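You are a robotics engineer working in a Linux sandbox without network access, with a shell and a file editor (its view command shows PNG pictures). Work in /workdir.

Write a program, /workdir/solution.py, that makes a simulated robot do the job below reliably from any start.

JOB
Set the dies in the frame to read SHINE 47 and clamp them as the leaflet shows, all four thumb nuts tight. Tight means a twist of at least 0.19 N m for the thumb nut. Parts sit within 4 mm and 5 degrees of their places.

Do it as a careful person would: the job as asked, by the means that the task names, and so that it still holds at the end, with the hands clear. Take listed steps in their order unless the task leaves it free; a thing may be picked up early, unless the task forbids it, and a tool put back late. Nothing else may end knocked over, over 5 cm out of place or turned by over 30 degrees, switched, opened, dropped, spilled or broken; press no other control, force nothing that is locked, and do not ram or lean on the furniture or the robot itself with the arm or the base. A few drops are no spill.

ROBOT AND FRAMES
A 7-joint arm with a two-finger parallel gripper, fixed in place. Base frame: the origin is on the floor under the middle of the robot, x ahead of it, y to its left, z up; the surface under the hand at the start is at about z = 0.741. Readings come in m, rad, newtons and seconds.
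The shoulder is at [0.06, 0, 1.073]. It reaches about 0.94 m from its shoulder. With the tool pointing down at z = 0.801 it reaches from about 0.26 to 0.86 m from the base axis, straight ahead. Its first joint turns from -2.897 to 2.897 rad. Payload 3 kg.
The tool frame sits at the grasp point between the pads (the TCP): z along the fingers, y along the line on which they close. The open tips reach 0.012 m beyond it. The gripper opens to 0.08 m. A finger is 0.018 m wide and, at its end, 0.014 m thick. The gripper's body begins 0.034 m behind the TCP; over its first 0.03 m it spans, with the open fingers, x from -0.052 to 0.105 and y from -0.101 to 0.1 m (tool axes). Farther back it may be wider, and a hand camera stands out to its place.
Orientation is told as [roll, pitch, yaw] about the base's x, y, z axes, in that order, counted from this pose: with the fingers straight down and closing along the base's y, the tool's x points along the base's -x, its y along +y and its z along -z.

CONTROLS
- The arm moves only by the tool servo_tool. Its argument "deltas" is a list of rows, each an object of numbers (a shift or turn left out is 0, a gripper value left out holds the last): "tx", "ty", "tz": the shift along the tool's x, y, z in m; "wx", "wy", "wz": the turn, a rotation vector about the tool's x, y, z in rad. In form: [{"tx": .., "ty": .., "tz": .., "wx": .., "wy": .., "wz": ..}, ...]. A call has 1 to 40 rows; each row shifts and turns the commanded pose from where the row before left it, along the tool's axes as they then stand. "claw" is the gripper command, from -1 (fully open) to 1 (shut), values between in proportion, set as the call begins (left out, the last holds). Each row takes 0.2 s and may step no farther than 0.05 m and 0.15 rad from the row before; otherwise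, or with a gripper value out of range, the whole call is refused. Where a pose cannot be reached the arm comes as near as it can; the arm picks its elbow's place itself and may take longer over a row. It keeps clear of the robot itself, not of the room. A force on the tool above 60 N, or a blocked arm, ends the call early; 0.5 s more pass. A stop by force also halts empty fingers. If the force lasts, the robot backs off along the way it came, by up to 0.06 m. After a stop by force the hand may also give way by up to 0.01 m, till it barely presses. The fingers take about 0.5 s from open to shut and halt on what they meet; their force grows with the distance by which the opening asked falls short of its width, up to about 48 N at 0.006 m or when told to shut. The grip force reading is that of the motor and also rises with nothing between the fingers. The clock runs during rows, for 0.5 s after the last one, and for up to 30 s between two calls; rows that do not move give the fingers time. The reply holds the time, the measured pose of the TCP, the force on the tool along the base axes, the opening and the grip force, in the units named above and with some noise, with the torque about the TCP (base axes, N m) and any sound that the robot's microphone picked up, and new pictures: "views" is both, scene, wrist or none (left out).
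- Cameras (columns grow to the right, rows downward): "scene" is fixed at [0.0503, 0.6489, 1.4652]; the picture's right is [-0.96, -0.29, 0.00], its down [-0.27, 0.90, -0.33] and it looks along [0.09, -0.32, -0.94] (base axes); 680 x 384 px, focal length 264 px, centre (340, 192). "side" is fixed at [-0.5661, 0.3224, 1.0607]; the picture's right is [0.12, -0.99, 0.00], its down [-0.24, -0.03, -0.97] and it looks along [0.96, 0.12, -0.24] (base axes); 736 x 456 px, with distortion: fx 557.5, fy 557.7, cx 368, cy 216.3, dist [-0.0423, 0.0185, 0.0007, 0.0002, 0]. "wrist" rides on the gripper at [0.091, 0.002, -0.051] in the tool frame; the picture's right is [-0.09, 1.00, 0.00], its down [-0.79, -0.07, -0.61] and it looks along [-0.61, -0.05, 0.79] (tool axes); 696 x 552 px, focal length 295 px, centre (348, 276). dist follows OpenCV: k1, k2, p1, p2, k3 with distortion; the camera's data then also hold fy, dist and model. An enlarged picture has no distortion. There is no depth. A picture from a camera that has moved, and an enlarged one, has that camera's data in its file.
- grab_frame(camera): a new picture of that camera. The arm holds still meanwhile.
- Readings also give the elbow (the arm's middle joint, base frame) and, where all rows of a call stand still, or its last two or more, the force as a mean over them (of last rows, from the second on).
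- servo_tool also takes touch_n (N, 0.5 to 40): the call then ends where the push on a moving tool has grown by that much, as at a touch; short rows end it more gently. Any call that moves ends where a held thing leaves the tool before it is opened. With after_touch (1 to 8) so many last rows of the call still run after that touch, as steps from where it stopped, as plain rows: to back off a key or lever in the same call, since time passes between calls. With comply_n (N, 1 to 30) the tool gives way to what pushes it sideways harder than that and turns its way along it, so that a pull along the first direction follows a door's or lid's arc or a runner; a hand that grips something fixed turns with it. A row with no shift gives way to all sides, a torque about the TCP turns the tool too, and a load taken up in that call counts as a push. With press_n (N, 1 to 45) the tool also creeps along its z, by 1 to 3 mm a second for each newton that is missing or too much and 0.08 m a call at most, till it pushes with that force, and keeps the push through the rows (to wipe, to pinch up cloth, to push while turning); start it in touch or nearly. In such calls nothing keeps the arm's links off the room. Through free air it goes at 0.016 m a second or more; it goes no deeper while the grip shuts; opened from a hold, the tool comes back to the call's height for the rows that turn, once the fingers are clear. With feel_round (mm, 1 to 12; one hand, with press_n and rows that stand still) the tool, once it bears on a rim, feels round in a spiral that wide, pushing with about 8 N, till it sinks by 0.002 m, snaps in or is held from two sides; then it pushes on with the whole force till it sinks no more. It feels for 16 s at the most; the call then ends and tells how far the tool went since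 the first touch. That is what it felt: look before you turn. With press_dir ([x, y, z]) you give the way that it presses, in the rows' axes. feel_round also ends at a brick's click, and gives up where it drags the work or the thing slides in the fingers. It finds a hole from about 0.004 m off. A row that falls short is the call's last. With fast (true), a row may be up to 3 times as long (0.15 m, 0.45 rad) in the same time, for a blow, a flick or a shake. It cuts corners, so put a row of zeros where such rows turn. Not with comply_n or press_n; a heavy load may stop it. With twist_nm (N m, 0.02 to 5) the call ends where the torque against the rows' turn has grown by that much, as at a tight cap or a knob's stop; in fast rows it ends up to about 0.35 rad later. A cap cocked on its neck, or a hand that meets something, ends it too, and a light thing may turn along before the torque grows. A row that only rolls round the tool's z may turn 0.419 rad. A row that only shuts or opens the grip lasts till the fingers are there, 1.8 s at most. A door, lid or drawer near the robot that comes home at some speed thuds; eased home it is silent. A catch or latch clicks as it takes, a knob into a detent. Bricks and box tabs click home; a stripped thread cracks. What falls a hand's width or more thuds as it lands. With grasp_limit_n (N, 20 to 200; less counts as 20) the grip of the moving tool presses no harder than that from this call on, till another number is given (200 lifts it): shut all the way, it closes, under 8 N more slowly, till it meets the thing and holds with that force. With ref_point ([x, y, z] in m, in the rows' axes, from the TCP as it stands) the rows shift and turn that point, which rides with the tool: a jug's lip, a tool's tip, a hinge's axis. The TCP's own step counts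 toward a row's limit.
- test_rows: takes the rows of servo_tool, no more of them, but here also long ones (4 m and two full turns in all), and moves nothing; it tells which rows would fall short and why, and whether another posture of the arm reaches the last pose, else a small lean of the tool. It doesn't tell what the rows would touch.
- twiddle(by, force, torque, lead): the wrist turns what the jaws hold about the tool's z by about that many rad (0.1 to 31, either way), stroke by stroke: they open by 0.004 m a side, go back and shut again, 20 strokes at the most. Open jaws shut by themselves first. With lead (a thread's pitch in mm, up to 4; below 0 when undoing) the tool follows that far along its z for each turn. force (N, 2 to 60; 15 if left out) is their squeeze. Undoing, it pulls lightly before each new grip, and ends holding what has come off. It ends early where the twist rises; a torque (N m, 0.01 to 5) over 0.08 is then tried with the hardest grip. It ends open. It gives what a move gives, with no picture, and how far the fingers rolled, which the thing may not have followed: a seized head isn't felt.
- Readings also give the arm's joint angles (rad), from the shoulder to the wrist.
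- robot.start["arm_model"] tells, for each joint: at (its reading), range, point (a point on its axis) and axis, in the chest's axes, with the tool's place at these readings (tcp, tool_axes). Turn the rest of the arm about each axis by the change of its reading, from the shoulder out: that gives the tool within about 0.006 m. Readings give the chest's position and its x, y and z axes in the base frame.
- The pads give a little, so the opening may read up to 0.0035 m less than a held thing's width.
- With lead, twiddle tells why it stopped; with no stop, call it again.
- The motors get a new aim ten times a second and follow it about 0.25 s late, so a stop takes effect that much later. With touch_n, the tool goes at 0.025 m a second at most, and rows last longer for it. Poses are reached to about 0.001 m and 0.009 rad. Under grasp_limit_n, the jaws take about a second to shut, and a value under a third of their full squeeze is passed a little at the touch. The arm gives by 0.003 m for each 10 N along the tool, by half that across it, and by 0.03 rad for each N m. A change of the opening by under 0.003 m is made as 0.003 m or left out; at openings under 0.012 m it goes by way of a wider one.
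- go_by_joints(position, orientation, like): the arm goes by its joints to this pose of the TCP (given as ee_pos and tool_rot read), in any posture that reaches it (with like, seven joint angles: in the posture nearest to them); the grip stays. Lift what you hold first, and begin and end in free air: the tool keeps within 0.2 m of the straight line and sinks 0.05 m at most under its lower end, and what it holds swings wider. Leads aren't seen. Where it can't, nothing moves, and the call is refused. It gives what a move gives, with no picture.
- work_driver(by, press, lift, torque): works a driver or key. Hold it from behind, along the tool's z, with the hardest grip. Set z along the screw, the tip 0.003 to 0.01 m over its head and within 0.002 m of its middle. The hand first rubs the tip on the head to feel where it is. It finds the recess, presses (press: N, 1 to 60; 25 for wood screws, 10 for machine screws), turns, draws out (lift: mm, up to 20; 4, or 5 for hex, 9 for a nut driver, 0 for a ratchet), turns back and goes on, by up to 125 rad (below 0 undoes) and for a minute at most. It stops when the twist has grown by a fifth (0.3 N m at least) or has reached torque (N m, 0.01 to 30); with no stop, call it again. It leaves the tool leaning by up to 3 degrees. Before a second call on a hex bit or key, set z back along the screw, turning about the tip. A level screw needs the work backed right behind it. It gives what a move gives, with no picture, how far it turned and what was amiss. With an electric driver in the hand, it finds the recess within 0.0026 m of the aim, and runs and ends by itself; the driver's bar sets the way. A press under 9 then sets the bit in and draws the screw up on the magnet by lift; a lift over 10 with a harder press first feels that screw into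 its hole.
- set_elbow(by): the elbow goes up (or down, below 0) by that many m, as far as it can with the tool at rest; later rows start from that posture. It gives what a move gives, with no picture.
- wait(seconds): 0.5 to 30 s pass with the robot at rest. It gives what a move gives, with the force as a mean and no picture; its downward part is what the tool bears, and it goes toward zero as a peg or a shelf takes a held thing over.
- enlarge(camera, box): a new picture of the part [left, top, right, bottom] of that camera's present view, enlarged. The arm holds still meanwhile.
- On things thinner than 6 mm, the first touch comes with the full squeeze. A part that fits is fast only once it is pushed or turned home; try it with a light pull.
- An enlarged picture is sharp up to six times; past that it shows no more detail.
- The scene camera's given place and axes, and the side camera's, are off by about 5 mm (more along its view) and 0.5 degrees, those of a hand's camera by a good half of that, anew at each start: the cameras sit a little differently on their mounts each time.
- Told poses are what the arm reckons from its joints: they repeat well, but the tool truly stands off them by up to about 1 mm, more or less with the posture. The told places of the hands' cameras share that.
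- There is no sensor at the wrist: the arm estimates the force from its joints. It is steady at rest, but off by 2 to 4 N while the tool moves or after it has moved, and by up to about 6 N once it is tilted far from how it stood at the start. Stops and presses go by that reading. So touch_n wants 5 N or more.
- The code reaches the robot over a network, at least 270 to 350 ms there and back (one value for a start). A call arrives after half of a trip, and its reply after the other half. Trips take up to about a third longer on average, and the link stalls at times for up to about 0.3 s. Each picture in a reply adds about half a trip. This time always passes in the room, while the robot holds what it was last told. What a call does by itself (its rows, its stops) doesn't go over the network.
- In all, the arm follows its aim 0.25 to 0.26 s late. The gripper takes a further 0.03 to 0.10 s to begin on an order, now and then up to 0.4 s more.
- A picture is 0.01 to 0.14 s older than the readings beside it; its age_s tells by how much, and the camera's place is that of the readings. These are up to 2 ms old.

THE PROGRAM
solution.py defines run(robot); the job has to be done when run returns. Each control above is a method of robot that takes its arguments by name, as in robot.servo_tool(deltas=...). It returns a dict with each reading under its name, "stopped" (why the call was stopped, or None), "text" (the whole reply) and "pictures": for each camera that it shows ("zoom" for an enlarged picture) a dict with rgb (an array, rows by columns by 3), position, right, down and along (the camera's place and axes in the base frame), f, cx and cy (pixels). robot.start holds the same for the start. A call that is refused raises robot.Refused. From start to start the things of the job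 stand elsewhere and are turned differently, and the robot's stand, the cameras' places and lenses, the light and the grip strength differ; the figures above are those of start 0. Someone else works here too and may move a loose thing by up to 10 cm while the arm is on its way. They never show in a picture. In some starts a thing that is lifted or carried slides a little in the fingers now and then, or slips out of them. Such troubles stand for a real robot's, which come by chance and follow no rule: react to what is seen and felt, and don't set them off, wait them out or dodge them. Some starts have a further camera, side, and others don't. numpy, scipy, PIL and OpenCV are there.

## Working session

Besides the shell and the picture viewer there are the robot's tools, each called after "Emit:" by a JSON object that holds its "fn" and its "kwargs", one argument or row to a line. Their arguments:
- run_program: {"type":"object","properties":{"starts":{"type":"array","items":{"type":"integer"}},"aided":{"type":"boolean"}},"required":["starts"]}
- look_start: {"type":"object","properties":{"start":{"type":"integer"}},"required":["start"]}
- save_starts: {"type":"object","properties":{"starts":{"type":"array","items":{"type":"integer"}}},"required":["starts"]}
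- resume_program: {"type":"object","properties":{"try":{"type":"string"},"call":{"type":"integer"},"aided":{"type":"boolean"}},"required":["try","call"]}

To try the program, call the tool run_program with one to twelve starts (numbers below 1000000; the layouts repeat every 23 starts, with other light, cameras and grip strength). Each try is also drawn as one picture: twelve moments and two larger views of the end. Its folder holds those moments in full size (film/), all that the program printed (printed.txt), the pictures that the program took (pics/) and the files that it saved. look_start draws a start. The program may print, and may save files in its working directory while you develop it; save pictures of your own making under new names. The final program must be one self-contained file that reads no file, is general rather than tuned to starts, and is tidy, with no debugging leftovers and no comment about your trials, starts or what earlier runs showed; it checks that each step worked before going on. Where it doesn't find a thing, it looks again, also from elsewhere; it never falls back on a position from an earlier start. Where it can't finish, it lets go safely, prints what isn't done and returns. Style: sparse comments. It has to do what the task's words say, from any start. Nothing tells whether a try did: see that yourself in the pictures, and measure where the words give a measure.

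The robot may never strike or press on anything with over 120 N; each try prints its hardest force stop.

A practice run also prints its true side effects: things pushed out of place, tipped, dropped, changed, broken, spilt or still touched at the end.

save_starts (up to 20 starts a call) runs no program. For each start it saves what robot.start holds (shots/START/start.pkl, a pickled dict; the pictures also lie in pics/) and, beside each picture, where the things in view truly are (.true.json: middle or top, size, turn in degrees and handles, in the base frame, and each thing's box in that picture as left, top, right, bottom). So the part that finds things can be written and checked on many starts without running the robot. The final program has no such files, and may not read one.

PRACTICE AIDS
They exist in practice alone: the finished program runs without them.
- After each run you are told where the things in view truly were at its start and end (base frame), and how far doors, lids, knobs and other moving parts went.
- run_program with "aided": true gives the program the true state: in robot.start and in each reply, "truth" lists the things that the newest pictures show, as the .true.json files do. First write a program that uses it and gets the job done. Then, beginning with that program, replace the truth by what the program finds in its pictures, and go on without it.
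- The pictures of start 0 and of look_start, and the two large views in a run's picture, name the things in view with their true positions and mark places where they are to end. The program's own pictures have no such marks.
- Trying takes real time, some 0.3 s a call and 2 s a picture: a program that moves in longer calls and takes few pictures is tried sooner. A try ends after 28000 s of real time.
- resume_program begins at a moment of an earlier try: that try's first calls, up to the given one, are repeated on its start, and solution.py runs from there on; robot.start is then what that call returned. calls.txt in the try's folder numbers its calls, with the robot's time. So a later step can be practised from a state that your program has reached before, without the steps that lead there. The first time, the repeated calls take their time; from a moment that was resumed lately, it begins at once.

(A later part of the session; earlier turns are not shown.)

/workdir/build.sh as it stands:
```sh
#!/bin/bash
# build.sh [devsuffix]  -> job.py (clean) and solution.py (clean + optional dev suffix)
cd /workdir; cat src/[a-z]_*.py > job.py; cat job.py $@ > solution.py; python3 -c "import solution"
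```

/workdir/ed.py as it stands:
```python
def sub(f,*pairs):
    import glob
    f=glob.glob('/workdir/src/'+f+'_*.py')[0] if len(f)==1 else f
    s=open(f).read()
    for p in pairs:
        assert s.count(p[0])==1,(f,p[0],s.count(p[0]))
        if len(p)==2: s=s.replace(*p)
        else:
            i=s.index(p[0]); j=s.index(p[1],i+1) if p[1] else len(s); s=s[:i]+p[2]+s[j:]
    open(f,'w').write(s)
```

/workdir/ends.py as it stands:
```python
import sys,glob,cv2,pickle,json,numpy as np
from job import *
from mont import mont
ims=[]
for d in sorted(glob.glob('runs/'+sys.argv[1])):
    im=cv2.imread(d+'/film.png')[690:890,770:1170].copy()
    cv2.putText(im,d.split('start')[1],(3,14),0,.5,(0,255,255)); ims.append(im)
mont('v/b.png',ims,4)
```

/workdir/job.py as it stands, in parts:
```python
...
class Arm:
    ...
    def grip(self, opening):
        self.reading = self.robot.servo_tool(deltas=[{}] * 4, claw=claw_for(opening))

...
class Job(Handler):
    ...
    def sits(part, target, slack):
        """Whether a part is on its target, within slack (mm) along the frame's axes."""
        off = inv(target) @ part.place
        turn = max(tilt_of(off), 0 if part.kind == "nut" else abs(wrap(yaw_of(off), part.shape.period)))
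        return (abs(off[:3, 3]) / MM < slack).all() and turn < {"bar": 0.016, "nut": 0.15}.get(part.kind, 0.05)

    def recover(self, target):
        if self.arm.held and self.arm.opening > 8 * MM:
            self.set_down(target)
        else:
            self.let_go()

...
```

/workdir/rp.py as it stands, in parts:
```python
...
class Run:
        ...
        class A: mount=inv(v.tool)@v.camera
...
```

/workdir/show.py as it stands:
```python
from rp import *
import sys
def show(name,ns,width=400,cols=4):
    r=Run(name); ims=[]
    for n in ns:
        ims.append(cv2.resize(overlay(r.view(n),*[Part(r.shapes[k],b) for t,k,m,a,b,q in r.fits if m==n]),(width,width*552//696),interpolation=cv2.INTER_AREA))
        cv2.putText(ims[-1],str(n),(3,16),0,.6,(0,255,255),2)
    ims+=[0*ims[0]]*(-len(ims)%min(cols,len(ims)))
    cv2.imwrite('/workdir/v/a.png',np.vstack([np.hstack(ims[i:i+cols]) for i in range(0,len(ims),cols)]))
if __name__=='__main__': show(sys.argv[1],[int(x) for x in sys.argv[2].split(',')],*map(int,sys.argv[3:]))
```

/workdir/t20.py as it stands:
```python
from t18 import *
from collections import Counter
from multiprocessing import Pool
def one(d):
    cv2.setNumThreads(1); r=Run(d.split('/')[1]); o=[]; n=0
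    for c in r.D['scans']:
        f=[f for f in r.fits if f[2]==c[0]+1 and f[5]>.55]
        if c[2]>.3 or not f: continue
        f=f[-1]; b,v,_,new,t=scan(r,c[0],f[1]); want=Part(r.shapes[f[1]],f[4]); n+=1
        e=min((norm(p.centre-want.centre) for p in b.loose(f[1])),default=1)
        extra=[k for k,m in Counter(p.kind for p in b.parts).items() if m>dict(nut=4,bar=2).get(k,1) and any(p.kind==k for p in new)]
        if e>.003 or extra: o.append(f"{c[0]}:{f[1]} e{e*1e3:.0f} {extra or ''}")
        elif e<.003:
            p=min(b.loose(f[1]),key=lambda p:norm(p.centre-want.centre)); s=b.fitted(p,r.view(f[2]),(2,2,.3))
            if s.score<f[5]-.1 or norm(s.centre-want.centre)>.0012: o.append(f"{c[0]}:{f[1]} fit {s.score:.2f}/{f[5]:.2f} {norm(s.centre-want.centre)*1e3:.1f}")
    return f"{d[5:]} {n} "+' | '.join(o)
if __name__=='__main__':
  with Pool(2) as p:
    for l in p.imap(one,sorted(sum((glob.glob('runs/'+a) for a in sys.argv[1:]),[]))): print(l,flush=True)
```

```bash
cd /workdir && cat > e.py <<'EOF'
from ed import sub
sub('g', ('''        """Finds and puts in a part till it is seen to sit on its target."""''',
 '''        """Finds and puts in a part till it is seen to sit on its target. A nut's seat also has to be felt."""'''),
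 ("            if not self.sits(part, target, slack):\n", "            if kind == \"nut\" or not self.sits(part, target, slack):\n"),
 ('''    def recover(self, target):
''', '''    def recover(self, target):
        if self.arm.held:
            self.arm.grip(0)
'''))
EOF
python3 e.py && ./build.sh devlog.py inject.py && OMP_NUM_THREADS=1 timeout 570 python3 t20.py '029*3[25]' 030_start12 028_start1[36]
```

```text
028_start13 27 64:S e9 
028_start16 28 105:I e5  | 252:spacer fit 0.84/0.97 0.2
029_start32 20 
029_start35 18 50:S e0 ['spacer']
030_start12 32 510:nut e4 
```

Emit:
{"fn": "run_program", "kwargs": {
  "starts": [17,18,20,2,6,10,14,21],
  "aided": true
}}

```text
start 17: the program ran to its end; ended at 1699 s after 549 calls; force stops 0; side effects: none; picture: runs/031_start17/film.png
truly, at the start (base frame, m): letter s die middle [0.679, 0.408, 0.747], turned 144.0 degrees; letter h die middle [0.056, 0.609, 0.747], turned -31.0 degrees; letter i die middle [0.252, 0.671, 0.747], turned 42.0 degrees; letter n die middle [0.137, 0.804, 0.747], turned -117.0 degrees; letter e die middle [0.001, 0.5, 0.747], turned -10.0 degrees; die spacer middle [0.49, 0.372, 0.747], turned 36.0 degrees; figure four die middle [0.468, 0.264, 0.747], turned 123.0 degrees; figure seven die middle [0.38, 0.187, 0.747], turned 54.0 degrees; clamp bar middle [0.197, 0.356, 0.741], turned -45.0 degrees; clamp bar middle [0.262, 0.39, 0.741], turned -39.0 degrees; thumb nut middle [0.111, 0.751, 0.745], turned -101.0 degrees; thumb nut middle [0.084, 0.71, 0.745], turned -137.0 degrees; thumb nut middle [0.32, 0.549, 0.745], turned 117.0 degrees; thumb nut middle [0.392, 0.552, 0.745], turned -84.0 degrees; figure one die middle [0.541, 0.143, 0.747],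 turned 10.0 degrees
truly, at the end (base frame, m): letter s die middle [0.171, 0.558, 0.756], turned 141.0 degrees; letter h die middle [0.2, 0.536, 0.756], turned -39.0 degrees; letter i die middle [0.229, 0.513, 0.756], turned 141.0 degrees; letter n die middle [0.258, 0.49, 0.756], turned -39.0 degrees; letter e die middle [0.286, 0.467, 0.756], turned -39.0 degrees; die spacer middle [0.31, 0.447, 0.756], turned 141.0 degrees; figure four die middle [0.334, 0.428, 0.756], turned -39.0 degrees; figure seven die middle [0.363, 0.405, 0.756], turned -39.0 degrees; clamp bar middle [0.296, 0.519, 0.759], turned -39.0 degrees; clamp bar middle [0.239, 0.446, 0.759], turned -38.0 degrees; thumb nut middle [0.116, 0.544, 0.773], turned -109.0 degrees; thumb nut middle [0.419, 0.42, 0.773], turned -167.0 degrees; thumb nut middle [0.174, 0.616, 0.773], turned 131.0 degrees; thumb nut middle [0.36, 0.348, 0.773], turned -53.0 degrees; leaflet middle [0.537, 0.655, 0.87], turned -38.0 degrees; letter f die middle [-0.074, 0.692, 0.747], turned -38.0 degrees
[123] E: injected slip; trying again
[153] 4: the grip missed the 4; trying again
[214] spacer: injected slip; trying again
[250] bar: injected slip; trying again
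[296] bar: injected slip; trying again
[390] nut: injected slip; trying again
[450] nut: injected slip; trying again
[460] nut: the nut lies otherwise than it seemed; trying again

start 18: the program ran to its end; ended at 1622 s after 509 calls; force stops 0; side effects: none; picture: runs/031_start18/film.png
truly, at the start (base frame, m): letter s die middle [0.378, 0.717, 0.748], turned -125.0 degrees; letter h die middle [-0.055, 0.741, 0.748], turned -5.0 degrees; letter i die middle [0.36, 0.468, 0.748], turned 65.0 degrees; letter n die middle [0.566, 0.501, 0.748], turned -16.0 degrees; letter e die middle [0.101, 0.71, 0.748], turned -69.0 degrees; die spacer middle [0.037, 0.52, 0.748], turned 2.0 degrees; figure four die middle [0.534, 0.663, 0.748], turned 176.0 degrees; figure seven die middle [0.615, 0.604, 0.748], turned -63.0 degrees; clamp bar middle [0.053, 0.404, 0.743], turned -5.0 degrees; clamp bar middle [0.497, 0.394, 0.743], turned -7.0 degrees; thumb nut middle [0.226, 0.489, 0.746], turned -107.0 degrees; thumb nut middle [0.242, 0.438, 0.746], turned 153.0 degrees; thumb nut middle [0.074, 0.624, 0.746], turned -125.0 degrees; thumb nut middle [0.231, 0.669, 0.746], turned 101.0 degrees; letter f die middle [-0.036, 0.536, 0.748], turned 26.0 degrees
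truly, at the end (base frame, m): letter s die middle [0.199, 0.596, 0.757], turned -4.0 degrees; letter h die middle [0.234, 0.594, 0.757], turned -4.0 degrees; letter i die middle [0.269, 0.591, 0.757], turned 176.0 degrees; letter n die middle [0.304, 0.589, 0.757], turned -4.0 degrees; letter e die middle [0.339, 0.587, 0.757], turned -4.0 degrees; die spacer middle [0.369, 0.585, 0.757], turned -3.0 degrees; figure four die middle [0.398, 0.583, 0.757], turned -4.0 degrees; figure seven die middle [0.433, 0.58, 0.757], turned -4.0 degrees; clamp bar middle [0.314, 0.544, 0.759], turned -4.0 degrees; clamp bar middle [0.319, 0.632, 0.759], turned -4.0 degrees; thumb nut middle [0.462, 0.534, 0.773], turned 22.0 degrees; thumb nut middle [0.163, 0.554, 0.773], turned 140.0 degrees; thumb nut middle [0.169, 0.643, 0.773], turned 20.0 degrees; thumb nut middle [0.468, 0.623, 0.773], turned -91.0 degrees; leaflet middle [0.279, 0.923, 0.871], turned -9.0 degrees; figure one die middle [0.699, 0.512, 0.748], turned 51.0 degrees
[209] spacer: injected slip; trying again
[243] bar: injected slip; trying again
[278] bar: injected slip; trying again
[416] nut: injected slip; trying again

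start 20: the program ran to its end; ended at 1824 s after 575 calls; force stops 0; side effects: none; picture: runs/031_start20/film.png
truly, at the start (base frame, m): letter s die middle [0.642, 0.006, 0.743], turned 126.0 degrees; letter h die middle [0.635, 0.279, 0.743], turned 19.0 degrees; letter i die middle [0.237, 0.399, 0.743], turned -49.0 degrees; letter n die middle [0.416, 0.594, 0.743], turned -66.0 degrees; letter e die middle [0.855, 0.149, 0.743], turned 111.0 degrees; die spacer middle [0.742, 0.126, 0.743], turned 127.0 degrees; figure four die middle [0.331, 0.26, 0.743], turned -41.0 degrees; figure seven die middle [0.357, 0.65, 0.743], turned 110.0 degrees; clamp bar middle [0.48, 0.048, 0.738], turned 122.0 degrees; clamp bar middle [0.434, 0.256, 0.738], turned -45.0 degrees; thumb nut middle [0.461, 0.534, 0.741], turned 28.0 degrees; thumb nut middle [0.355, 0.464, 0.741], turned -76.0 degrees; thumb nut middle [0.653, 0.391, 0.741], turned -22.0 degrees; thumb nut middle [0.537, 0.369, 0.741], turned 162.0 degrees; figure one die middle [0.739, -0.02, 0.743], turned -17.0 degrees
truly, at the end (base frame, m): letter s die middle [0.439, 0.377, 0.752], turned 130.0 degrees; letter h die middle [0.462, 0.351, 0.752], turned 130.0 degrees; letter i die middle [0.484, 0.324, 0.752], turned -51.0 degrees; letter n die middle [0.506, 0.297, 0.752], turned -51.0 degrees; letter e die middle [0.528, 0.27, 0.752], turned -50.0 degrees; die spacer middle [0.547, 0.247, 0.752], turned 129.0 degrees; figure four die middle [0.565, 0.225, 0.752], turned -51.0 degrees; figure seven die middle [0.587, 0.198, 0.752], turned -50.0 degrees; clamp bar middle [0.548, 0.315, 0.754], turned 129.0 degrees; clamp bar middle [0.48, 0.26, 0.754], turned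 -51.0 degrees; thumb nut middle [0.385, 0.374, 0.768], turned 126.0 degrees; thumb nut middle [0.642, 0.201, 0.768], turned -120.0 degrees; thumb nut middle [0.574, 0.145, 0.768], turned 15.0 degrees; thumb nut middle [0.453, 0.43, 0.768], turned -151.0 degrees; leaflet middle [0.803, 0.463, 0.872], turned -47.0 degrees
[92] I: injected slip; trying again
[183] 7: injected slip; trying again
[230] spacer: injected slip; trying again
[308] bar: injected slip; trying again
[346] nut: the nut is not where it was expected; trying again
[389] nut: injected slip; trying again
[432] nut: the nut slipped out; trying again
[503] nut: injected slip; trying again

start 2: the program ran to its end; ended at 1713 s after 528 calls; force stops 0; side effects: none; picture: runs/031_start2/film.png
truly, at the start (base frame, m): letter s die middle [0.264, 0.268, 0.747], turned -40.0 degrees; letter h die middle [0.89, -0.152, 0.747], turned 161.0 degrees; letter i die middle [0.51, 0.506, 0.747], turned 73.0 degrees; letter n die middle [0.428, 0.393, 0.747], turned -104.0 degrees; letter e die middle [0.587, -0.078, 0.747], turned -51.0 degrees; die spacer middle [0.665, 0.246, 0.747], turned -16.0 degrees; figure four die middle [0.836, -0.008, 0.747], turned -59.0 degrees; figure seven die middle [0.751, -0.055, 0.747], turned -53.0 degrees; clamp bar middle [0.455, 0.083, 0.742], turned -49.0 degrees; clamp bar middle [0.489, 0.133, 0.742], turned -46.0 degrees; thumb nut middle [0.522, 0.386, 0.745], turned -48.0 degrees; thumb nut middle [0.853, 0.086, 0.745], turned 11.0 degrees; thumb nut middle [0.52, -0.077, 0.745], turned -169.0 degrees; thumb nut middle [0.74, 0.135, 0.745], turned -90.0 degrees; figure one die middle [0.8, -0.161, 0.747], turned -13.0 degrees
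truly, at the end (base frame, m): letter s die middle [0.512, 0.237, 0.755], turned -48.0 degrees; letter h die middle [0.533, 0.213, 0.755], turned -48.0 degrees; letter i die middle [0.555, 0.189, 0.755], turned 132.0 degrees; letter n die middle [0.577, 0.166, 0.755], turned -48.0 degrees; letter e die middle [0.598, 0.142, 0.755], turned -48.0 degrees; die spacer middle [0.616, 0.122, 0.755], turned -48.0 degrees; figure four die middle [0.635, 0.102, 0.755], turned -48.0 degrees; figure seven die middle [0.656, 0.078, 0.755], turned -48.0 degrees; clamp bar middle [0.614, 0.185, 0.757], turned -48.0 degrees; clamp bar middle [0.554, 0.13, 0.757], turned -48.0 degrees; thumb nut middle [0.707, 0.083, 0.77], turned 30.0 degrees; thumb nut middle [0.461, 0.232, 0.77], turned -27.0 degrees; thumb nut middle [0.521, 0.287, 0.77], turned -10.0 degrees; thumb nut middle [0.647, 0.028, 0.77], turned 22.0 degrees; leaflet middle [0.836, 0.318, 0.866], turned -47.0 degrees; figure one die middle [0.8, -0.161, 0.747], turned -13.0 degrees
[138] E: injected slip; trying again
[232] spacer: injected slip; trying again
[256] bar: injected slip; trying again
[290] bar: injected slip; trying again
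[335] nut: injected slip; trying again
[437] nut: injected slip; trying again
[447] nut: the nut lies otherwise than it seemed; trying again

start 6: the program ran to its end; ended at 1771 s after 495 calls; force stops 0; side effects: none; picture: runs/031_start6/film.png
truly, at the start (base frame, m): letter s die middle [0.23, 0.578, 0.751], turned 37.0 degrees; letter h die middle [0.593, 0.316, 0.751], turned -145.0 degrees; letter i die middle [0.586, 0.426, 0.751], turned 89.0 degrees; letter n die middle [0.1, 0.599, 0.751], turned -74.0 degrees; letter e die middle [0.755, 0.492, 0.751], turned 39.0 degrees; die spacer middle [0.061, 0.4, 0.751], turned 11.0 degrees; figure four die middle [-0.008, 0.386, 0.751], turned -5.0 degrees; figure seven die middle [0.581, 0.59, 0.751], turned 2.0 degrees; clamp bar middle [0.298, 0.269, 0.746], turned -9.0 degrees; clamp bar middle [0.345, 0.364, 0.746], turned -9.0 degrees; thumb nut middle [-0.006, 0.5, 0.749], turned -78.0 degrees; thumb nut middle [0.516, 0.511, 0.75], turned 11.0 degrees; thumb nut middle [0.307, 0.56, 0.749], turned -33.0 degrees; thumb nut middle [0.422, 0.547, 0.749], turned -18.0 degrees; letter f die middle [-0.095, 0.438, 0.751], turned -4.0 degrees
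truly, at the end (base frame, m): letter s die middle [0.203, 0.469, 0.76], turned -5.0 degrees; letter h die middle [0.238, 0.466, 0.76], turned -5.0 degrees; letter i die middle [0.274, 0.464, 0.76], turned 175.0 degrees; letter n die middle [0.309, 0.46, 0.76], turned -5.0 degrees; letter e die middle [0.345, 0.458, 0.76], turned -5.0 degrees; die spacer middle [0.375, 0.456, 0.76], turned -4.0 degrees; figure four die middle [0.405, 0.453, 0.76], turned -5.0 degrees; figure seven die middle [0.44, 0.451, 0.76], turned -5.0 degrees; clamp bar middle [0.325, 0.506, 0.763], turned -5.0 degrees; clamp bar middle [0.318, 0.415, 0.763], turned -5.0 degrees; thumb nut middle [0.47, 0.403, 0.777], turned 107.0 degrees; thumb nut middle [0.166, 0.427, 0.777], turned -75.0 degrees; thumb nut middle [0.173, 0.517, 0.777], turned -136.0 degrees; thumb nut middle [0.477, 0.493, 0.777], turned -160.0 degrees; leaflet middle [0.32, 0.776, 0.876], turned 2.0 degrees
[94] I: injected slip; trying again
[124] N: the N slipped out; trying again
[151] E: the E is not where it was expected; trying again
[239] spacer: injected slip; trying again
[277] bar: injected slip; trying again
[312] bar: injected slip; trying again

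start 10: the program ran to its end; ended at 1997 s after 615 calls; force stops 0; side effects: none; picture: runs/031_start10/film.png
truly, at the start (base frame, m): letter s die middle [0.57, 0.344, 0.747], turned -81.0 degrees; letter h die middle [-0.036, 0.553, 0.747], turned 5.0 degrees; letter i die middle [0.658, 0.63, 0.747], turned -17.0 degrees; letter n die middle [0.55, 0.668, 0.747], turned -40.0 degrees; letter e die middle [0.145, 0.578, 0.747], turned 108.0 degrees; die spacer middle [0.087, 0.381, 0.747], turned 16.0 degrees; figure four die middle [0.595, 0.429, 0.747], turned -14.0 degrees; figure seven die middle [0.014, 0.337, 0.747], turned -37.0 degrees; clamp bar middle [0.312, 0.326, 0.741], turned 8.0 degrees; clamp bar middle [0.315, 0.384, 0.741], turned 11.0 degrees; thumb nut middle [0.306, 0.651, 0.745], turned -71.0 degrees; thumb nut middle [0.056, 0.463, 0.745], turned 54.0 degrees; thumb nut middle [0.502, 0.517, 0.745], turned 111.0 degrees; thumb nut middle [0.517, 0.416, 0.745], turned 146.0 degrees; figure one die middle [0.723, 0.417, 0.747], turned -18.0 degrees
truly, at the end (base frame, m): letter s die middle [0.176, 0.488, 0.756], turned 3.0 degrees; letter h die middle [0.213, 0.489, 0.756], turned 3.0 degrees; letter i die middle [0.249, 0.491, 0.756], turned 3.0 degrees; letter n die middle [0.286, 0.494, 0.756], turned 3.0 degrees; letter e die middle [0.322, 0.495, 0.756], turned 3.0 degrees; die spacer middle [0.353, 0.497, 0.756], turned -177.0 degrees; figure four die middle [0.383, 0.499, 0.756], turned 3.0 degrees; figure seven die middle [0.419, 0.502, 0.756], turned 3.0 degrees; clamp bar middle [0.3, 0.448, 0.759], turned 3.0 degrees; clamp bar middle [0.296, 0.54, 0.759], turned 3.0 degrees; thumb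 nut middle [0.456, 0.457, 0.773], turned 143.0 degrees; thumb nut middle [0.145, 0.44, 0.773], turned 170.0 degrees; thumb nut middle [0.451, 0.549, 0.773], turned -157.0 degrees; thumb nut middle [0.14, 0.532, 0.773], turned 0.0 degrees; leaflet middle [0.269, 0.804, 0.862], turned -1.0 degrees; letter f die middle [-0.047, 0.405, 0.747], turned -12.0 degrees
[104] I: injected slip; trying again
[184] E: injected slip; trying again
[198] E: the hand fell short of its pose; trying again
[296] spacer: injected slip; trying again
[306] spacer: the spacer lies otherwise than it seemed; trying again
[352] bar: injected slip; trying again
[388] bar: injected slip; trying again
[419] nut: injected slip; trying again
[453] nut: the nut lies otherwise than it seemed; trying again
[527] nut: injected slip; trying again
[537] nut: the nut lies otherwise than it seemed; trying again

start 14: the program ran to its end; ended at 994 s after 290 calls; force stops 0; side effects: none; picture: runs/031_start14/film.png
truly, at the start (base frame, m): letter s die middle [0.594, 0.048, 0.751], turned 34.0 degrees; letter h die middle [0.821, 0.119, 0.751], turned 31.0 degrees; letter i die middle [0.856, 0.329, 0.751], turned 144.0 degrees; letter n die middle [0.347, 0.704, 0.751], turned 164.0 degrees; letter e die middle [0.664, 0.164, 0.751], turned -147.0 degrees; die spacer middle [0.277, 0.422, 0.751], turned 49.0 degrees; figure four die middle [0.407, 0.582, 0.751], turned -62.0 degrees; figure seven die middle [0.437, 0.679, 0.751], turned -110.0 degrees; clamp bar middle [0.456, 0.241, 0.745], turned -47.0 degrees; clamp bar middle [0.503, 0.267, 0.745], turned -50.0 degrees; thumb nut middle [0.689, 0.243, 0.749], turned 147.0 degrees; thumb nut middle [0.727, 0.299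, 0.749], turned -114.0 degrees; thumb nut middle [0.754, 0.205, 0.749], turned 59.0 degrees; thumb nut middle [0.619, 0.464, 0.749], turned -12.0 degrees; figure one die middle [0.755, 0.06, 0.751], turned -65.0 degrees
truly, at the end (base frame, m): letter s die middle [0.448, 0.459, 0.759], turned 134.0 degrees; letter h die middle [0.472, 0.433, 0.759], turned 134.0 degrees; letter i die middle [0.497, 0.409, 0.759], turned 134.0 degrees; letter n die middle [0.521, 0.383, 0.759], turned 134.0 degrees; letter e die middle [0.545, 0.358, 0.759], turned -46.0 degrees; die spacer middle [0.277, 0.422, 0.751], turned 49.0 degrees; figure four die middle [0.599, 0.425, 0.751], turned 42.0 degrees; figure seven die middle [0.438, 0.679, 0.751], turned -110.0 degrees; clamp bar middle [0.456, 0.241, 0.745], turned -47.0 degrees; clamp bar middle [0.503, 0.267, 0.745], turned -50.0 degrees; thumb nut middle [0.689, 0.243, 0.749], turned 147.0 degrees; thumb nut middle [0.727, 0.299, 0.749], turned -114.0 degrees; thumb nut middle [0.754, 0.205, 0.749], turned 59.0 degrees; thumb nut middle [0.619, 0.464, 0.749], turned -12.0 degrees; leaflet middle [0.689, 0.667, 0.866], turned -42.0 degrees
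[60] S: injected slip; trying again
[130] N: the N is not where it was expected; trying again
[158] N: injected slip; trying again
[212] 4: injected slip; trying again
[224] 4: the hand fell short of its pose; trying again
[233] 4: the hand fell short of its pose; trying again
[252] 4: no way to grip or free the 4; trying again
[257] 4: no way to grip or free the 4; trying again
[262] 4: no way to grip or free the 4; trying again
[267] 4: no way to grip or free the 4; trying again
[272] 4: no way to grip or free the 4; trying again
[277] 4: no way to grip or free the 4; trying again
[282] 4: no way to grip or free the 4; trying again
[287] 4: no way to grip or free the 4; trying again
[287] Stopped: no success with the 4. Not done: setting 4, setting 7, closing up 47, setting the spacer, checking the row, laying the back bar, laying the front bar, fitting the back left nut, fitting the back right nut, fitting the front right nut, fitting the front left nut, tightening the nuts

start 21: the program ran to its end; ended at 1651 s after 609 calls; force stops 0; side effects: none; picture: runs/031_start21/film.png
truly, at the start (base frame, m): letter s die middle [0.223, 0.782, 0.741], turned 105.0 degrees; letter h die middle [0.139, 0.67, 0.741], turned 106.0 degrees; letter i die middle [0.103, 0.539, 0.741], turned 63.0 degrees; letter n die middle [0.562, 0.243, 0.741], turned -136.0 degrees; letter e die middle [0.464, 0.205, 0.741], turned -22.0 degrees; die spacer middle [0.718, 0.442, 0.741], turned 141.0 degrees; figure four die middle [-0.013, 0.536, 0.741], turned 44.0 degrees; figure seven die middle [0.725, 0.27, 0.741], turned -67.0 degrees; clamp bar middle [0.227, 0.322, 0.735], turned 139.0 degrees; clamp bar middle [0.327, 0.361, 0.735], turned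 -48.0 degrees; thumb nut middle [0.495, 0.458, 0.739], turned -132.0 degrees; thumb nut middle [0.461, 0.53, 0.739], turned -41.0 degrees; thumb nut middle [0.307, 0.608, 0.739], turned 1.0 degrees; thumb nut middle [0.491, 0.138, 0.739], turned -130.0 degrees; figure one die middle [0.603, 0.127, 0.741], turned -23.0 degrees
truly, at the end (base frame, m): letter s die middle [0.275, 0.522, 0.749], turned 141.0 degrees; letter h die middle [0.301, 0.5, 0.749], turned 141.0 degrees; letter i die middle [0.327, 0.48, 0.749], turned 141.0 degrees; letter n die middle [0.353, 0.459, 0.749], turned -39.0 degrees; letter e die middle [0.38, 0.438, 0.749], turned -38.0 degrees; die spacer middle [0.401, 0.42, 0.749], turned 141.0 degrees; figure four die middle [0.424, 0.403, 0.749], turned -39.0 degrees; figure seven die middle [0.45, 0.382, 0.749], turned -39.0 degrees; clamp bar middle [0.388, 0.485, 0.751], turned 142.0 degrees; clamp bar middle [0.335, 0.419, 0.751], turned -39.0 degrees; thumb nut middle [0.276, 0.574, 0.765], turned 143.0 degrees; thumb nut middle [0.501, 0.395, 0.765], turned -173.0 degrees; thumb nut middle [0.448, 0.329, 0.765], turned -157.0 degrees; thumb nut middle [0.399, 0.273, 0.742], turned -120.0 degrees; leaflet middle [0.533, 0.7, 0.86], turned -34.0 degrees
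[68] H: the H slipped out; trying again
[134] E: injected slip; trying again
[185] 7: injected slip; trying again
[199] 7: the 7 slipped out; trying again
[237] 7: the 7 is not where it was expected; trying again
[244] 7: the 7 is not where it was expected; trying again
[309] bar: injected slip; trying again
[322] bar: the fingers met something on their way down; trying again
[331] bar: the fingers met something on their way down; trying again
[342] bar: the fingers met something on their way down; trying again
[352] bar: the fingers met something on their way down; trying again
[362] bar: the fingers met something on their way down; trying again
[371] bar: the fingers met something on their way down; trying again
[417] bar: injected slip; trying again
[428] bar: the fingers met something on their way down; trying again
[447] nut: injected slip; trying again
[529] nut: the nut is not where it was expected; trying again
[536] nut: the nut is not where it was expected; trying again
[543] nut: the nut is not where it was expected; trying again
[550] nut: the nut is not where it was expected; trying again
[557] nut: the nut is not where it was expected; trying again
[564] nut: the nut is not where it was expected; trying again
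[571] nut: the nut is not where it was expected; trying again
[578] nut: the nut is not where it was expected; trying again
[585] nut: the nut is not where it was expected; trying again
[592] nut: the nut is not where it was expected; trying again
[599] nut: the nut is not where it was expected; trying again
[606] nut: the nut is not where it was expected; trying again
[606] Stopped: no success with the nut. Not done: fitting the front left nut, tightening the nuts
```

```bash
cd /workdir; grep -v joints runs/031_start14/log.txt | sed -n '/INJECT drop 4/,$p' | cut -c1-135 | tr -s ' ' | head -22; echo; grep -v joints runs/031_start10/log.txt | sed -n '/INJECT drop E/,$p' | cut -c1-135 | tr -s ' ' | head -12; sed -n '218,225p' runs/031_start14/calls.txt | cut -c1-200
```

```text
[209 398s] INJECT drop 4 [34.3 9.2 47.2] yaw -2.7 tilt 0.1
[212 404s] >> 4: injected slip; trying again
[217 414s] scan + 4[113.4 8.1 29.8]t180q0.86 - 4[34.1 9.3 67. ]t0q1.00
[220 428s] measure 4 [113.1 7. 33.7] yaw -177.8 tilt 173.0 d [-0.3 1. -4. ] q 0.80 | 0.80>1.00 [-0.2 0.7 3. ][-6.6 -1.4 0.5]
[220 428s] measure 4 [113. 7. 33.7] yaw -178.3 tilt 173.0 d [-0.5 1. -4. ] q 0.84 | 0.84>0.98 [-0.1 0.7 3. ][-6.5 -1.9 0. ]
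[220 428s] grasp 4 cost 55.4 final False r 0.629 [-0. -6.1 -0. ] yaw 90.0 tilt 130.0
[222 433s] measure 4 [113.6 7.6 29.2] yaw -178.2 tilt 180.0 d [0.4 0. 4.5] q 0.93 | 0.93>0.98 [-0.2 -0. 2.8][ 0. -0.8 0. ]
[224 436s] >> 4: the hand fell short of its pose; trying again
[229 443s] measure 4 [113.3 7. 33.6] yaw -178.4 tilt 173.0 d [-0.3 0.6 -4.4] q 0.78 | 0.78>1.00 [0.1 0.7 2.7][-7.1 -0.5 -0.1]
[229 443s] measure 4 [113.5 7. 33.7] yaw -177.7 tilt 173.0 d [-0.1 0.6 -4.5] q 0.81 | 0.81>1.00 [-0.1 0.7 2.8][-7. -0.4 0.5]
[229 443s] grasp 4 cost 55.4 final False r 0.629 [-0. -6.1 -0. ] yaw 90.0 tilt 130.0
[231 448s] measure 4 [113.8 7.5 29.2] yaw -178.3 tilt 180.0 d [0.5 0. 4.4] q 0.93 | 0.93>1.00 [-0.2 -0. 2.7][-0.4 -0.7 -0.1]
[233 452s] >> 4: the hand fell short of its pose; trying again
[238 458s] measure 4 [114.3 8.1 29.8] yaw -178.2 tilt 180.0 d [ 0.5 -0.6 -0.6] q 0.85 | 0.85>0.93 [-0.5 -0.5 -5.3][11.3 -1.4 0.1]
[238 458s] grasp 4 cost 56.7 final False r 0.629 [-0. -0.8 -4.6] yaw 90.0 tilt 150.0
[240 464s] measure 4 [113.2 7.9 30.1] yaw -178.2 tilt 180.0 d [-1.1 0.1 -0.3] q 0.99 | 0.99>0.98 [0. 0.1 0. ][-0.2 0. 0. ]
[243 470s] seized 4 w 34.4/34.8
[247 481s] set down [80.7 92.4 41. ] yaw -89.0 tilt 87.2
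[249 486s] scan + 4[12.3 86.2 21.9]t180q0.90 - 4[80.7 92.4 41. ]t87q1.00
[252 510s] measure 4 [12.2 86.5 21.9] yaw 87.9 tilt 180.0 d [-0.3 0.1 -0.1] q 0.55
[252 510s] measure 4 [12.2 86.1 21.8] yaw 87.3 tilt 180.0 d [0.1 0.1 0.1] q 0.60
[252 510s] >> 4: no way to grip or free the 4; trying again

[181 422s] INJECT drop E [-65.2 49.6 48.1] yaw 56.1 tilt 0.3
[184 428s] >> E: injected slip; trying again
[189 436s] scan + E[-38.1 119.3 22.5]t180q0.93 - E[-65.7 49.6 67.7]t0q1.00
[192 451s] measure E [-38.5 118.2 22.7] yaw 72.5 tilt 180.0 d [ 1.2 -0. -0.1] q 0.81
[192 451s] grasp E cost 62.0 final False r 0.640 [ -0. -34.4 -4.4] yaw 90.0 tilt 145.0
[194 462s] measure E [-39. 117.6 22. ] yaw 72.6 tilt 180.0 d [0.7 0.3 0.7] q 1.00
[197 468s] seized E w 35.9/36.4
[198 473s] >> E: the hand fell short of its pose; trying again
[201 477s] ease False [-16. 0. 0.] [-3.2, -1.8, -2.6]
[203 480s] set down [-127.5 125.9 55.8] yaw 74.0 tilt 96.6
[205 482s] scan + E[51.4 37.9 36.5]t90q0.74 E[100.5 22.9 34.8]t90q0.73 - E[-127.5 125.9 55.8]t97q1.00
[207 491s] scan + E[-65.2 139.4 18.3]t90q0.77 - E[51.4 37.9 36.5]t90q0.74 E[100.5 22.9 34.8]t90q0.73
218 427.8 s servo_tool
219 428.2 s grab_frame
220 429.7 s enlarge
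221 433.2 s servo_tool
222 433.6 s enlarge
223 435.4 s servo_tool
224 436.5 s servo_tool
225 438.3 s servo_tool
```

```bash
cd /workdir && python3 - <<'EOF'
from show import *
r=Run('031_start14'); a=[k for k in sorted(r.files) if k>=216][:1]+[k for k in sorted(r.files) if k>=255][:1]
show('031_start14',a,480,2); A=cv2.imread('v/a.png')
cv2.imwrite('v/a.png',np.hstack([A,cv2.resize(cv2.imread(sorted(glob.glob(r.dir+'/film/*'))[-1]),None,fx=A.shape[0]/384,fy=A.shape[0]/384)[:A.shape[0]]]) if 0 else A)
EOF
```

```text
(no output)
```

View /workdir/v/a.png

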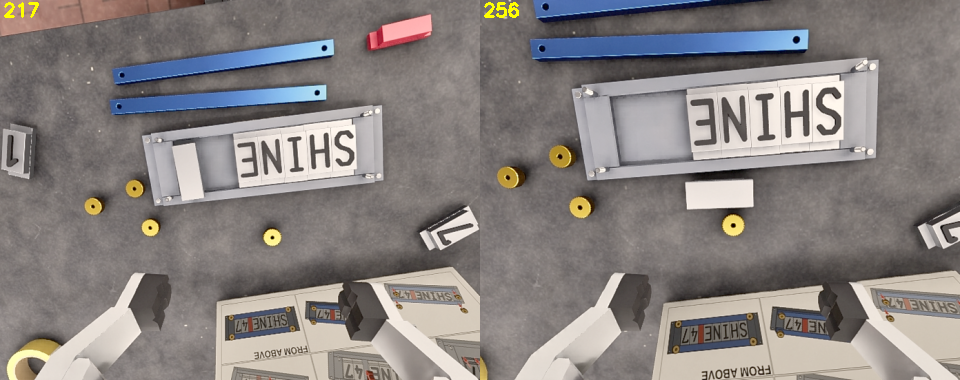

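```bash
cd /workdir && F() { grep -v joints runs/031_start21/log.txt | sed -n "/$1/,\$p" | grep -v servo_tool | cut -c1-135 | tr -s ' ' | head -$2; echo; }; F 'INJECT drop 7' 30; F 'INJECT drop bar' 20; F '^.414' 12;  F 'INJECT drop nut' 6; F '^.52[0-9]' 8
```

```text
[182 342s] INJECT drop 7 [157.6 13.3 45.6] yaw -4.6 tilt 0.1
[185 347s] >> 7: injected slip; trying again
[190 356s] scan + 7[220.2 14.1 20.9]t180q0.97 - 7[158.3 13.1 65.2]t0q1.00
[193 380s] measure 7 [220.4 14.1 21.1] yaw 165.8 tilt 180.0 d [ 0.2 -0. -0.2] q 0.94
[193 380s] grasp 7 cost 50.6 final False r 0.583 [ -0. -37.2 -0.7] yaw 90.0 tilt 135.0
[195 384s] measure 7 [220.4 14.5 20.8] yaw 165.9 tilt 180.0 d [-0.1 -0.4 0.3] q 1.00
[198 390s] seized 7 w 33.0/33.5
[199 393s] >> 7: the 7 slipped out; trying again
[204 401s] scan + 7[217.9 26.2 21. ]t180q0.83 - 7[221.7 13.9 83. ]t178q1.00
[209 428s] measure 7 [217.7 26.5 21.2] yaw 172.9 tilt 180.0 d [-0.2 -0.3 -0.2] q 0.95
[209 428s] grasp 7 cost 52.9 final False r 0.594 [ -0. -40.9 2.3] yaw 90.0 tilt 140.0
[211 432s] measure 7 [217.8 26.5 21.6] yaw 172.9 tilt 180.0 d [ 0.2 0. -0.5] q 1.00
[214 438s] seized 7 w 33.0/33.5
[218 449s] set down [217.1 16.1 39.1] yaw -7.0 tilt 79.7
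[220 453s] scan + 7[247.9 81.3 16.8]t90q0.77 - 7[217.1 16.1 39.1]t80q1.00
[222 473s] scan + 7[152.9 230.3 20.6]t180q0.70 - 
[223 473s] measure 7 [247.4 81.4 17. ] yaw 161.7 tilt 90.0 d [-0.2 0.1 0.6] q 0.63
[223 473s] measure 7 [247.3 81.3 17. ] yaw 161.7 tilt 90.0 d [-0.2 0.2 0.6] q 0.64
[223 473s] grasp 7 cost 17.1 final False r 0.655 [-13.1 0. 23.6] yaw 180.0 tilt 60.0
[225 495s] measure 7 [247.4 81.5 17.3] yaw 161.6 tilt 90.0 d [-0.3 -0.1 -0. ] q 0.55
[225 495s] measure 7 [247.4 81.5 17.3] yaw 161.6 tilt 90.0 d [-0.3 -0.1 -0. ] q 0.54
[228 501s] seized 7 w 60.5/61.2
[232 510s] set down [238.1 85.4 1. ] yaw 161.5 tilt 2.7
[235 516s] measure 7 [237.3 85.5 -0.1] yaw 161.2 tilt 0.0 d [ 0.9 0.2 -1. ] q 0.66
[235 516s] measure 7 [237.3 85.5 -0.1] yaw 161.2 tilt 0.0 d [ 0.9 0.2 -1. ] q 0.66
[235 516s] grasp 7 cost 0.1 final True r 0.656 [ 0. 0. 22.9] yaw -0.0 tilt 0.0
[237 524s] measure 7 [236.8 85.7 0.1] yaw 161.2 tilt 0.0 d [0.5 0. 0.2] q 0.55
[237 524s] measure 7 [236.8 85.7 0.1] yaw 161.2 tilt 0.0 d [0.5 0. 0.2] q 0.55
[237 524s] >> 7: the 7 is not where it was expected; trying again
[242 534s] measure 7 [237.3 85.5 -0.1] yaw 161.2 tilt 0.0 d [-0. 0. 0.] q 0.65

[306 667s] INJECT drop bar [ -9.7 -48.5 49.5] yaw 178.5 tilt 0.2
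[309 672s] >> bar: injected slip; trying again
[314 681s] scan + - bar[ -9.5 -49.2 68.8]t0q1.00
[317 685s] measure bar [ 28.9 -92. 0.1] yaw 170.1 tilt 0.0 d [-0.2 0.2 0.5] q 0.77 | 0.77>0.77 [-0. 0. 0.][ 0.5 -0. 0. ]
[317 685s] measure bar [ 28.9 -92. 0.1] yaw 170.1 tilt 0.0 d [-0.2 0.2 0.5] q 0.77 | 0.77>0.77 [-0. 0. 0.][ 0.5 -0. 0. ]
[317 685s] grasp bar cost 2.0 final True r 0.450 [ 0. 0. 15.5] yaw -0.0 tilt 0.0
[319 691s] measure bar [ 29. -92.2 0.7] yaw 170.1 tilt 0.0 d [-0.1 0.1 0.6] q 0.66 | 0.66>0.66 [ 0. 0. -0.1][ 0. -0.1 0. ]
[319 691s] measure bar [ 29. -92.2 0.7] yaw 170.1 tilt 0.0 d [-0.1 0.1 0.6] q 0.66 | 0.66>0.66 [ 0. 0. -0.1][ 0. -0.1 0. ]
[322 697s] ease False [ 0.1 -1.4 -15.1] [-0.3, -0.8, 3.2]
[322 697s] >> bar: the fingers met something on their way down; trying again
[327 705s] measure bar [ 28.6 -93.3 0. ] yaw 170.3 tilt 0.0 d [ 0.2 1.1 -0.7] q 0.93 | 0.93>0.92 [0.1 0. 0. ][ 0.4 0.1 -0. ]
[327 705s] grasp bar cost 1.1 final True r 0.449 [ 0. 0. 15.5] yaw 180.0 tilt 0.0
[329 712s] measure bar [ 28.6 -93.3 0.1] yaw 170.4 tilt 0.0 d [0. 0. 0.1] q 0.90 | 0.90>0.88 [ 0.5 -0.1 -0.1][-0.5 0.1 0. ]
[331 716s] ease False [ -0. 2. -16.1] [0.2, -2.3, 1.7]
[331 716s] >> bar: the fingers met something on their way down; trying again
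[336 724s] measure bar [ 28.6 -93.4 0.2] yaw 170.3 tilt 0.0 d [-0.1 0.1 0.1] q 0.94 | 0.94>0.94 [0.3 0. 0.1][ 0.4 0.2 -0. ]
[336 724s] grasp bar cost 6.1 final True r 0.448 [ 0. 0. 15.5] yaw -0.0 tilt 0.0
[338 730s] measure bar [ 28.8 -93.5 0.3] yaw 170.4 tilt 0.0 d [-0.1 0.1 0.1] q 0.93 | 0.93>0.93 [ 0.1 -0. -0.2][-0.2 -0.1 0. ]
[342 736s] ease False [ 0. -1.5 -20.5] [-0.7, -2.4, 1.8]
[342 736s] >> bar: the fingers met something on their way down; trying again

[414 872s] INJECT drop bar [ -0.7 -42.3 51.5] yaw 180.0 tilt 0.3
[417 877s] >> bar: injected slip; trying again
[422 886s] scan + bar[ 5.9 -42.9 34.9]t0q0.87 - bar[ -0.1 -42.2 71.4]t0q1.00
[423 886s] measure bar [ 6.2 -42.7 33.8] yaw 180.0 tilt 0.0 d [-0.3 -0.2 -1.1] q 0.75 | 0.75>0.79 [2.9 0. 0.7][ 0. 2.9 -0. ]
[423 886s] measure bar [ 6.2 -42.7 33.8] yaw 180.0 tilt 0.0 d [-0.3 -0.2 -1.1] q 0.75 | 0.75>0.79 [3. 0. 0.7][ 0. 2.9 -0. ]
[423 886s] grasp bar cost 0.1 final True r 0.500 [ 0. 0. 15.5] yaw -0.0 tilt 0.0
[425 893s] measure bar [ 5.6 -42.5 37.1] yaw 179.6 tilt 0.0 d [ 0.6 -0.2 3.3] q 0.38 | 0.38>0.00 [-0.1 -0.3 -7.3][-0.5 2.6 0.1]
[425 893s] measure bar [ -0.4 -41.8 14.4] yaw 179.9 tilt 1.2 d [ 6.5 -0.9 -19.3] q 0.80 | 0.35>0.80 [ 3.9 -1. -22.2][-0.1 1.1 
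[428 899s] ease False [ 0.7 -0.1 -11.3] [-1.4, -2.0, 2.0]
[428 899s] >> bar: the fingers met something on their way down; trying again
[433 907s] measure bar [ -1. -41.9 16.6] yaw 180.0 tilt 0.0 d [0.6 0.1 2.1] q 1.00 | 1.00>1.00 [0.6 0. 0.2][ 0.3 0.5 -0. ]
[433 907s] >> Done: laying the front bar

[444 932s] INJECT drop nut [125.2 -90.4 70.2] yaw 63.8 tilt 31.4
[447 937s] >> nut: injected slip; trying again
[452 947s] scan + nut[ 141.7 -120. 0. ]t0q0.67 - nut[125.5 -90.9 90.3]t31q1.00
[455 953s] measure nut [99.7 88.7 0. ] yaw 38.9 tilt 0.0 d [-0.3 0.3 0.1] q 1.00
[455 953s] grasp nut cost 0.0 final True r 0.633 [ 0. 0. 18.9] yaw 75.0 tilt 0.0
[457 960s] measure nut [99.6 89.4 -0.1] yaw 39.0 tilt 0.0 d [ 0.4 0.6 -0.1] q 0.83

[521 1466s] twiddle {'by': 14, 'force': 15, 'torque': 0.2, 'lead': 1.2} -> the twist at the wrist rose to the torque asked for [0.4484,
[524 1472s] measure nut [143. -41.7 25.6] yaw 29.5 tilt 0.0 d [ 0.1 0.3 -0.6] q 0.98 | 0.98>1.00 [ 0.4 1.6 -1.7][0.8 1. 0.4]
[524 1472s] >> Done: fitting the front right nut
[527 1475s] measure nut [ 140.8 -118.3 -0. ] yaw 38.0 tilt 0.0 d [ 0.1 0.2 -0.1] q 0.68
[527 1475s] measure nut [ 140.7 -118.3 -0. ] yaw 38.2 tilt 0.0 d [ 0. 0.3 -0.1] q 0.67
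[527 1475s] grasp nut cost 0.0 final True r 0.434 [ 0. 0. 18.9] yaw 90.0 tilt 0.0
[529 1482s] measure nut [ 141. -118.4 -0.1] yaw 38.0 tilt 0.0 d [ 0.1 -0.2 -0.1] q 0.41
[529 1482s] measure nut [ 131.9 -126.6 13. ] yaw 38.2 tilt 90.0 d [-12.1 -1.1 13. ] q 0.43
```

```bash
cd /workdir && python3 - <<'EOF'
from show import *
r=Run('031_start21'); nx=lambda n:[k for k in sorted(r.files) if k>=n][0]
show('031_start21',[nx(n) for n in (234,237,313,319,421,425,526,529)],400,4)
EOF
```

```text
(no output)
```

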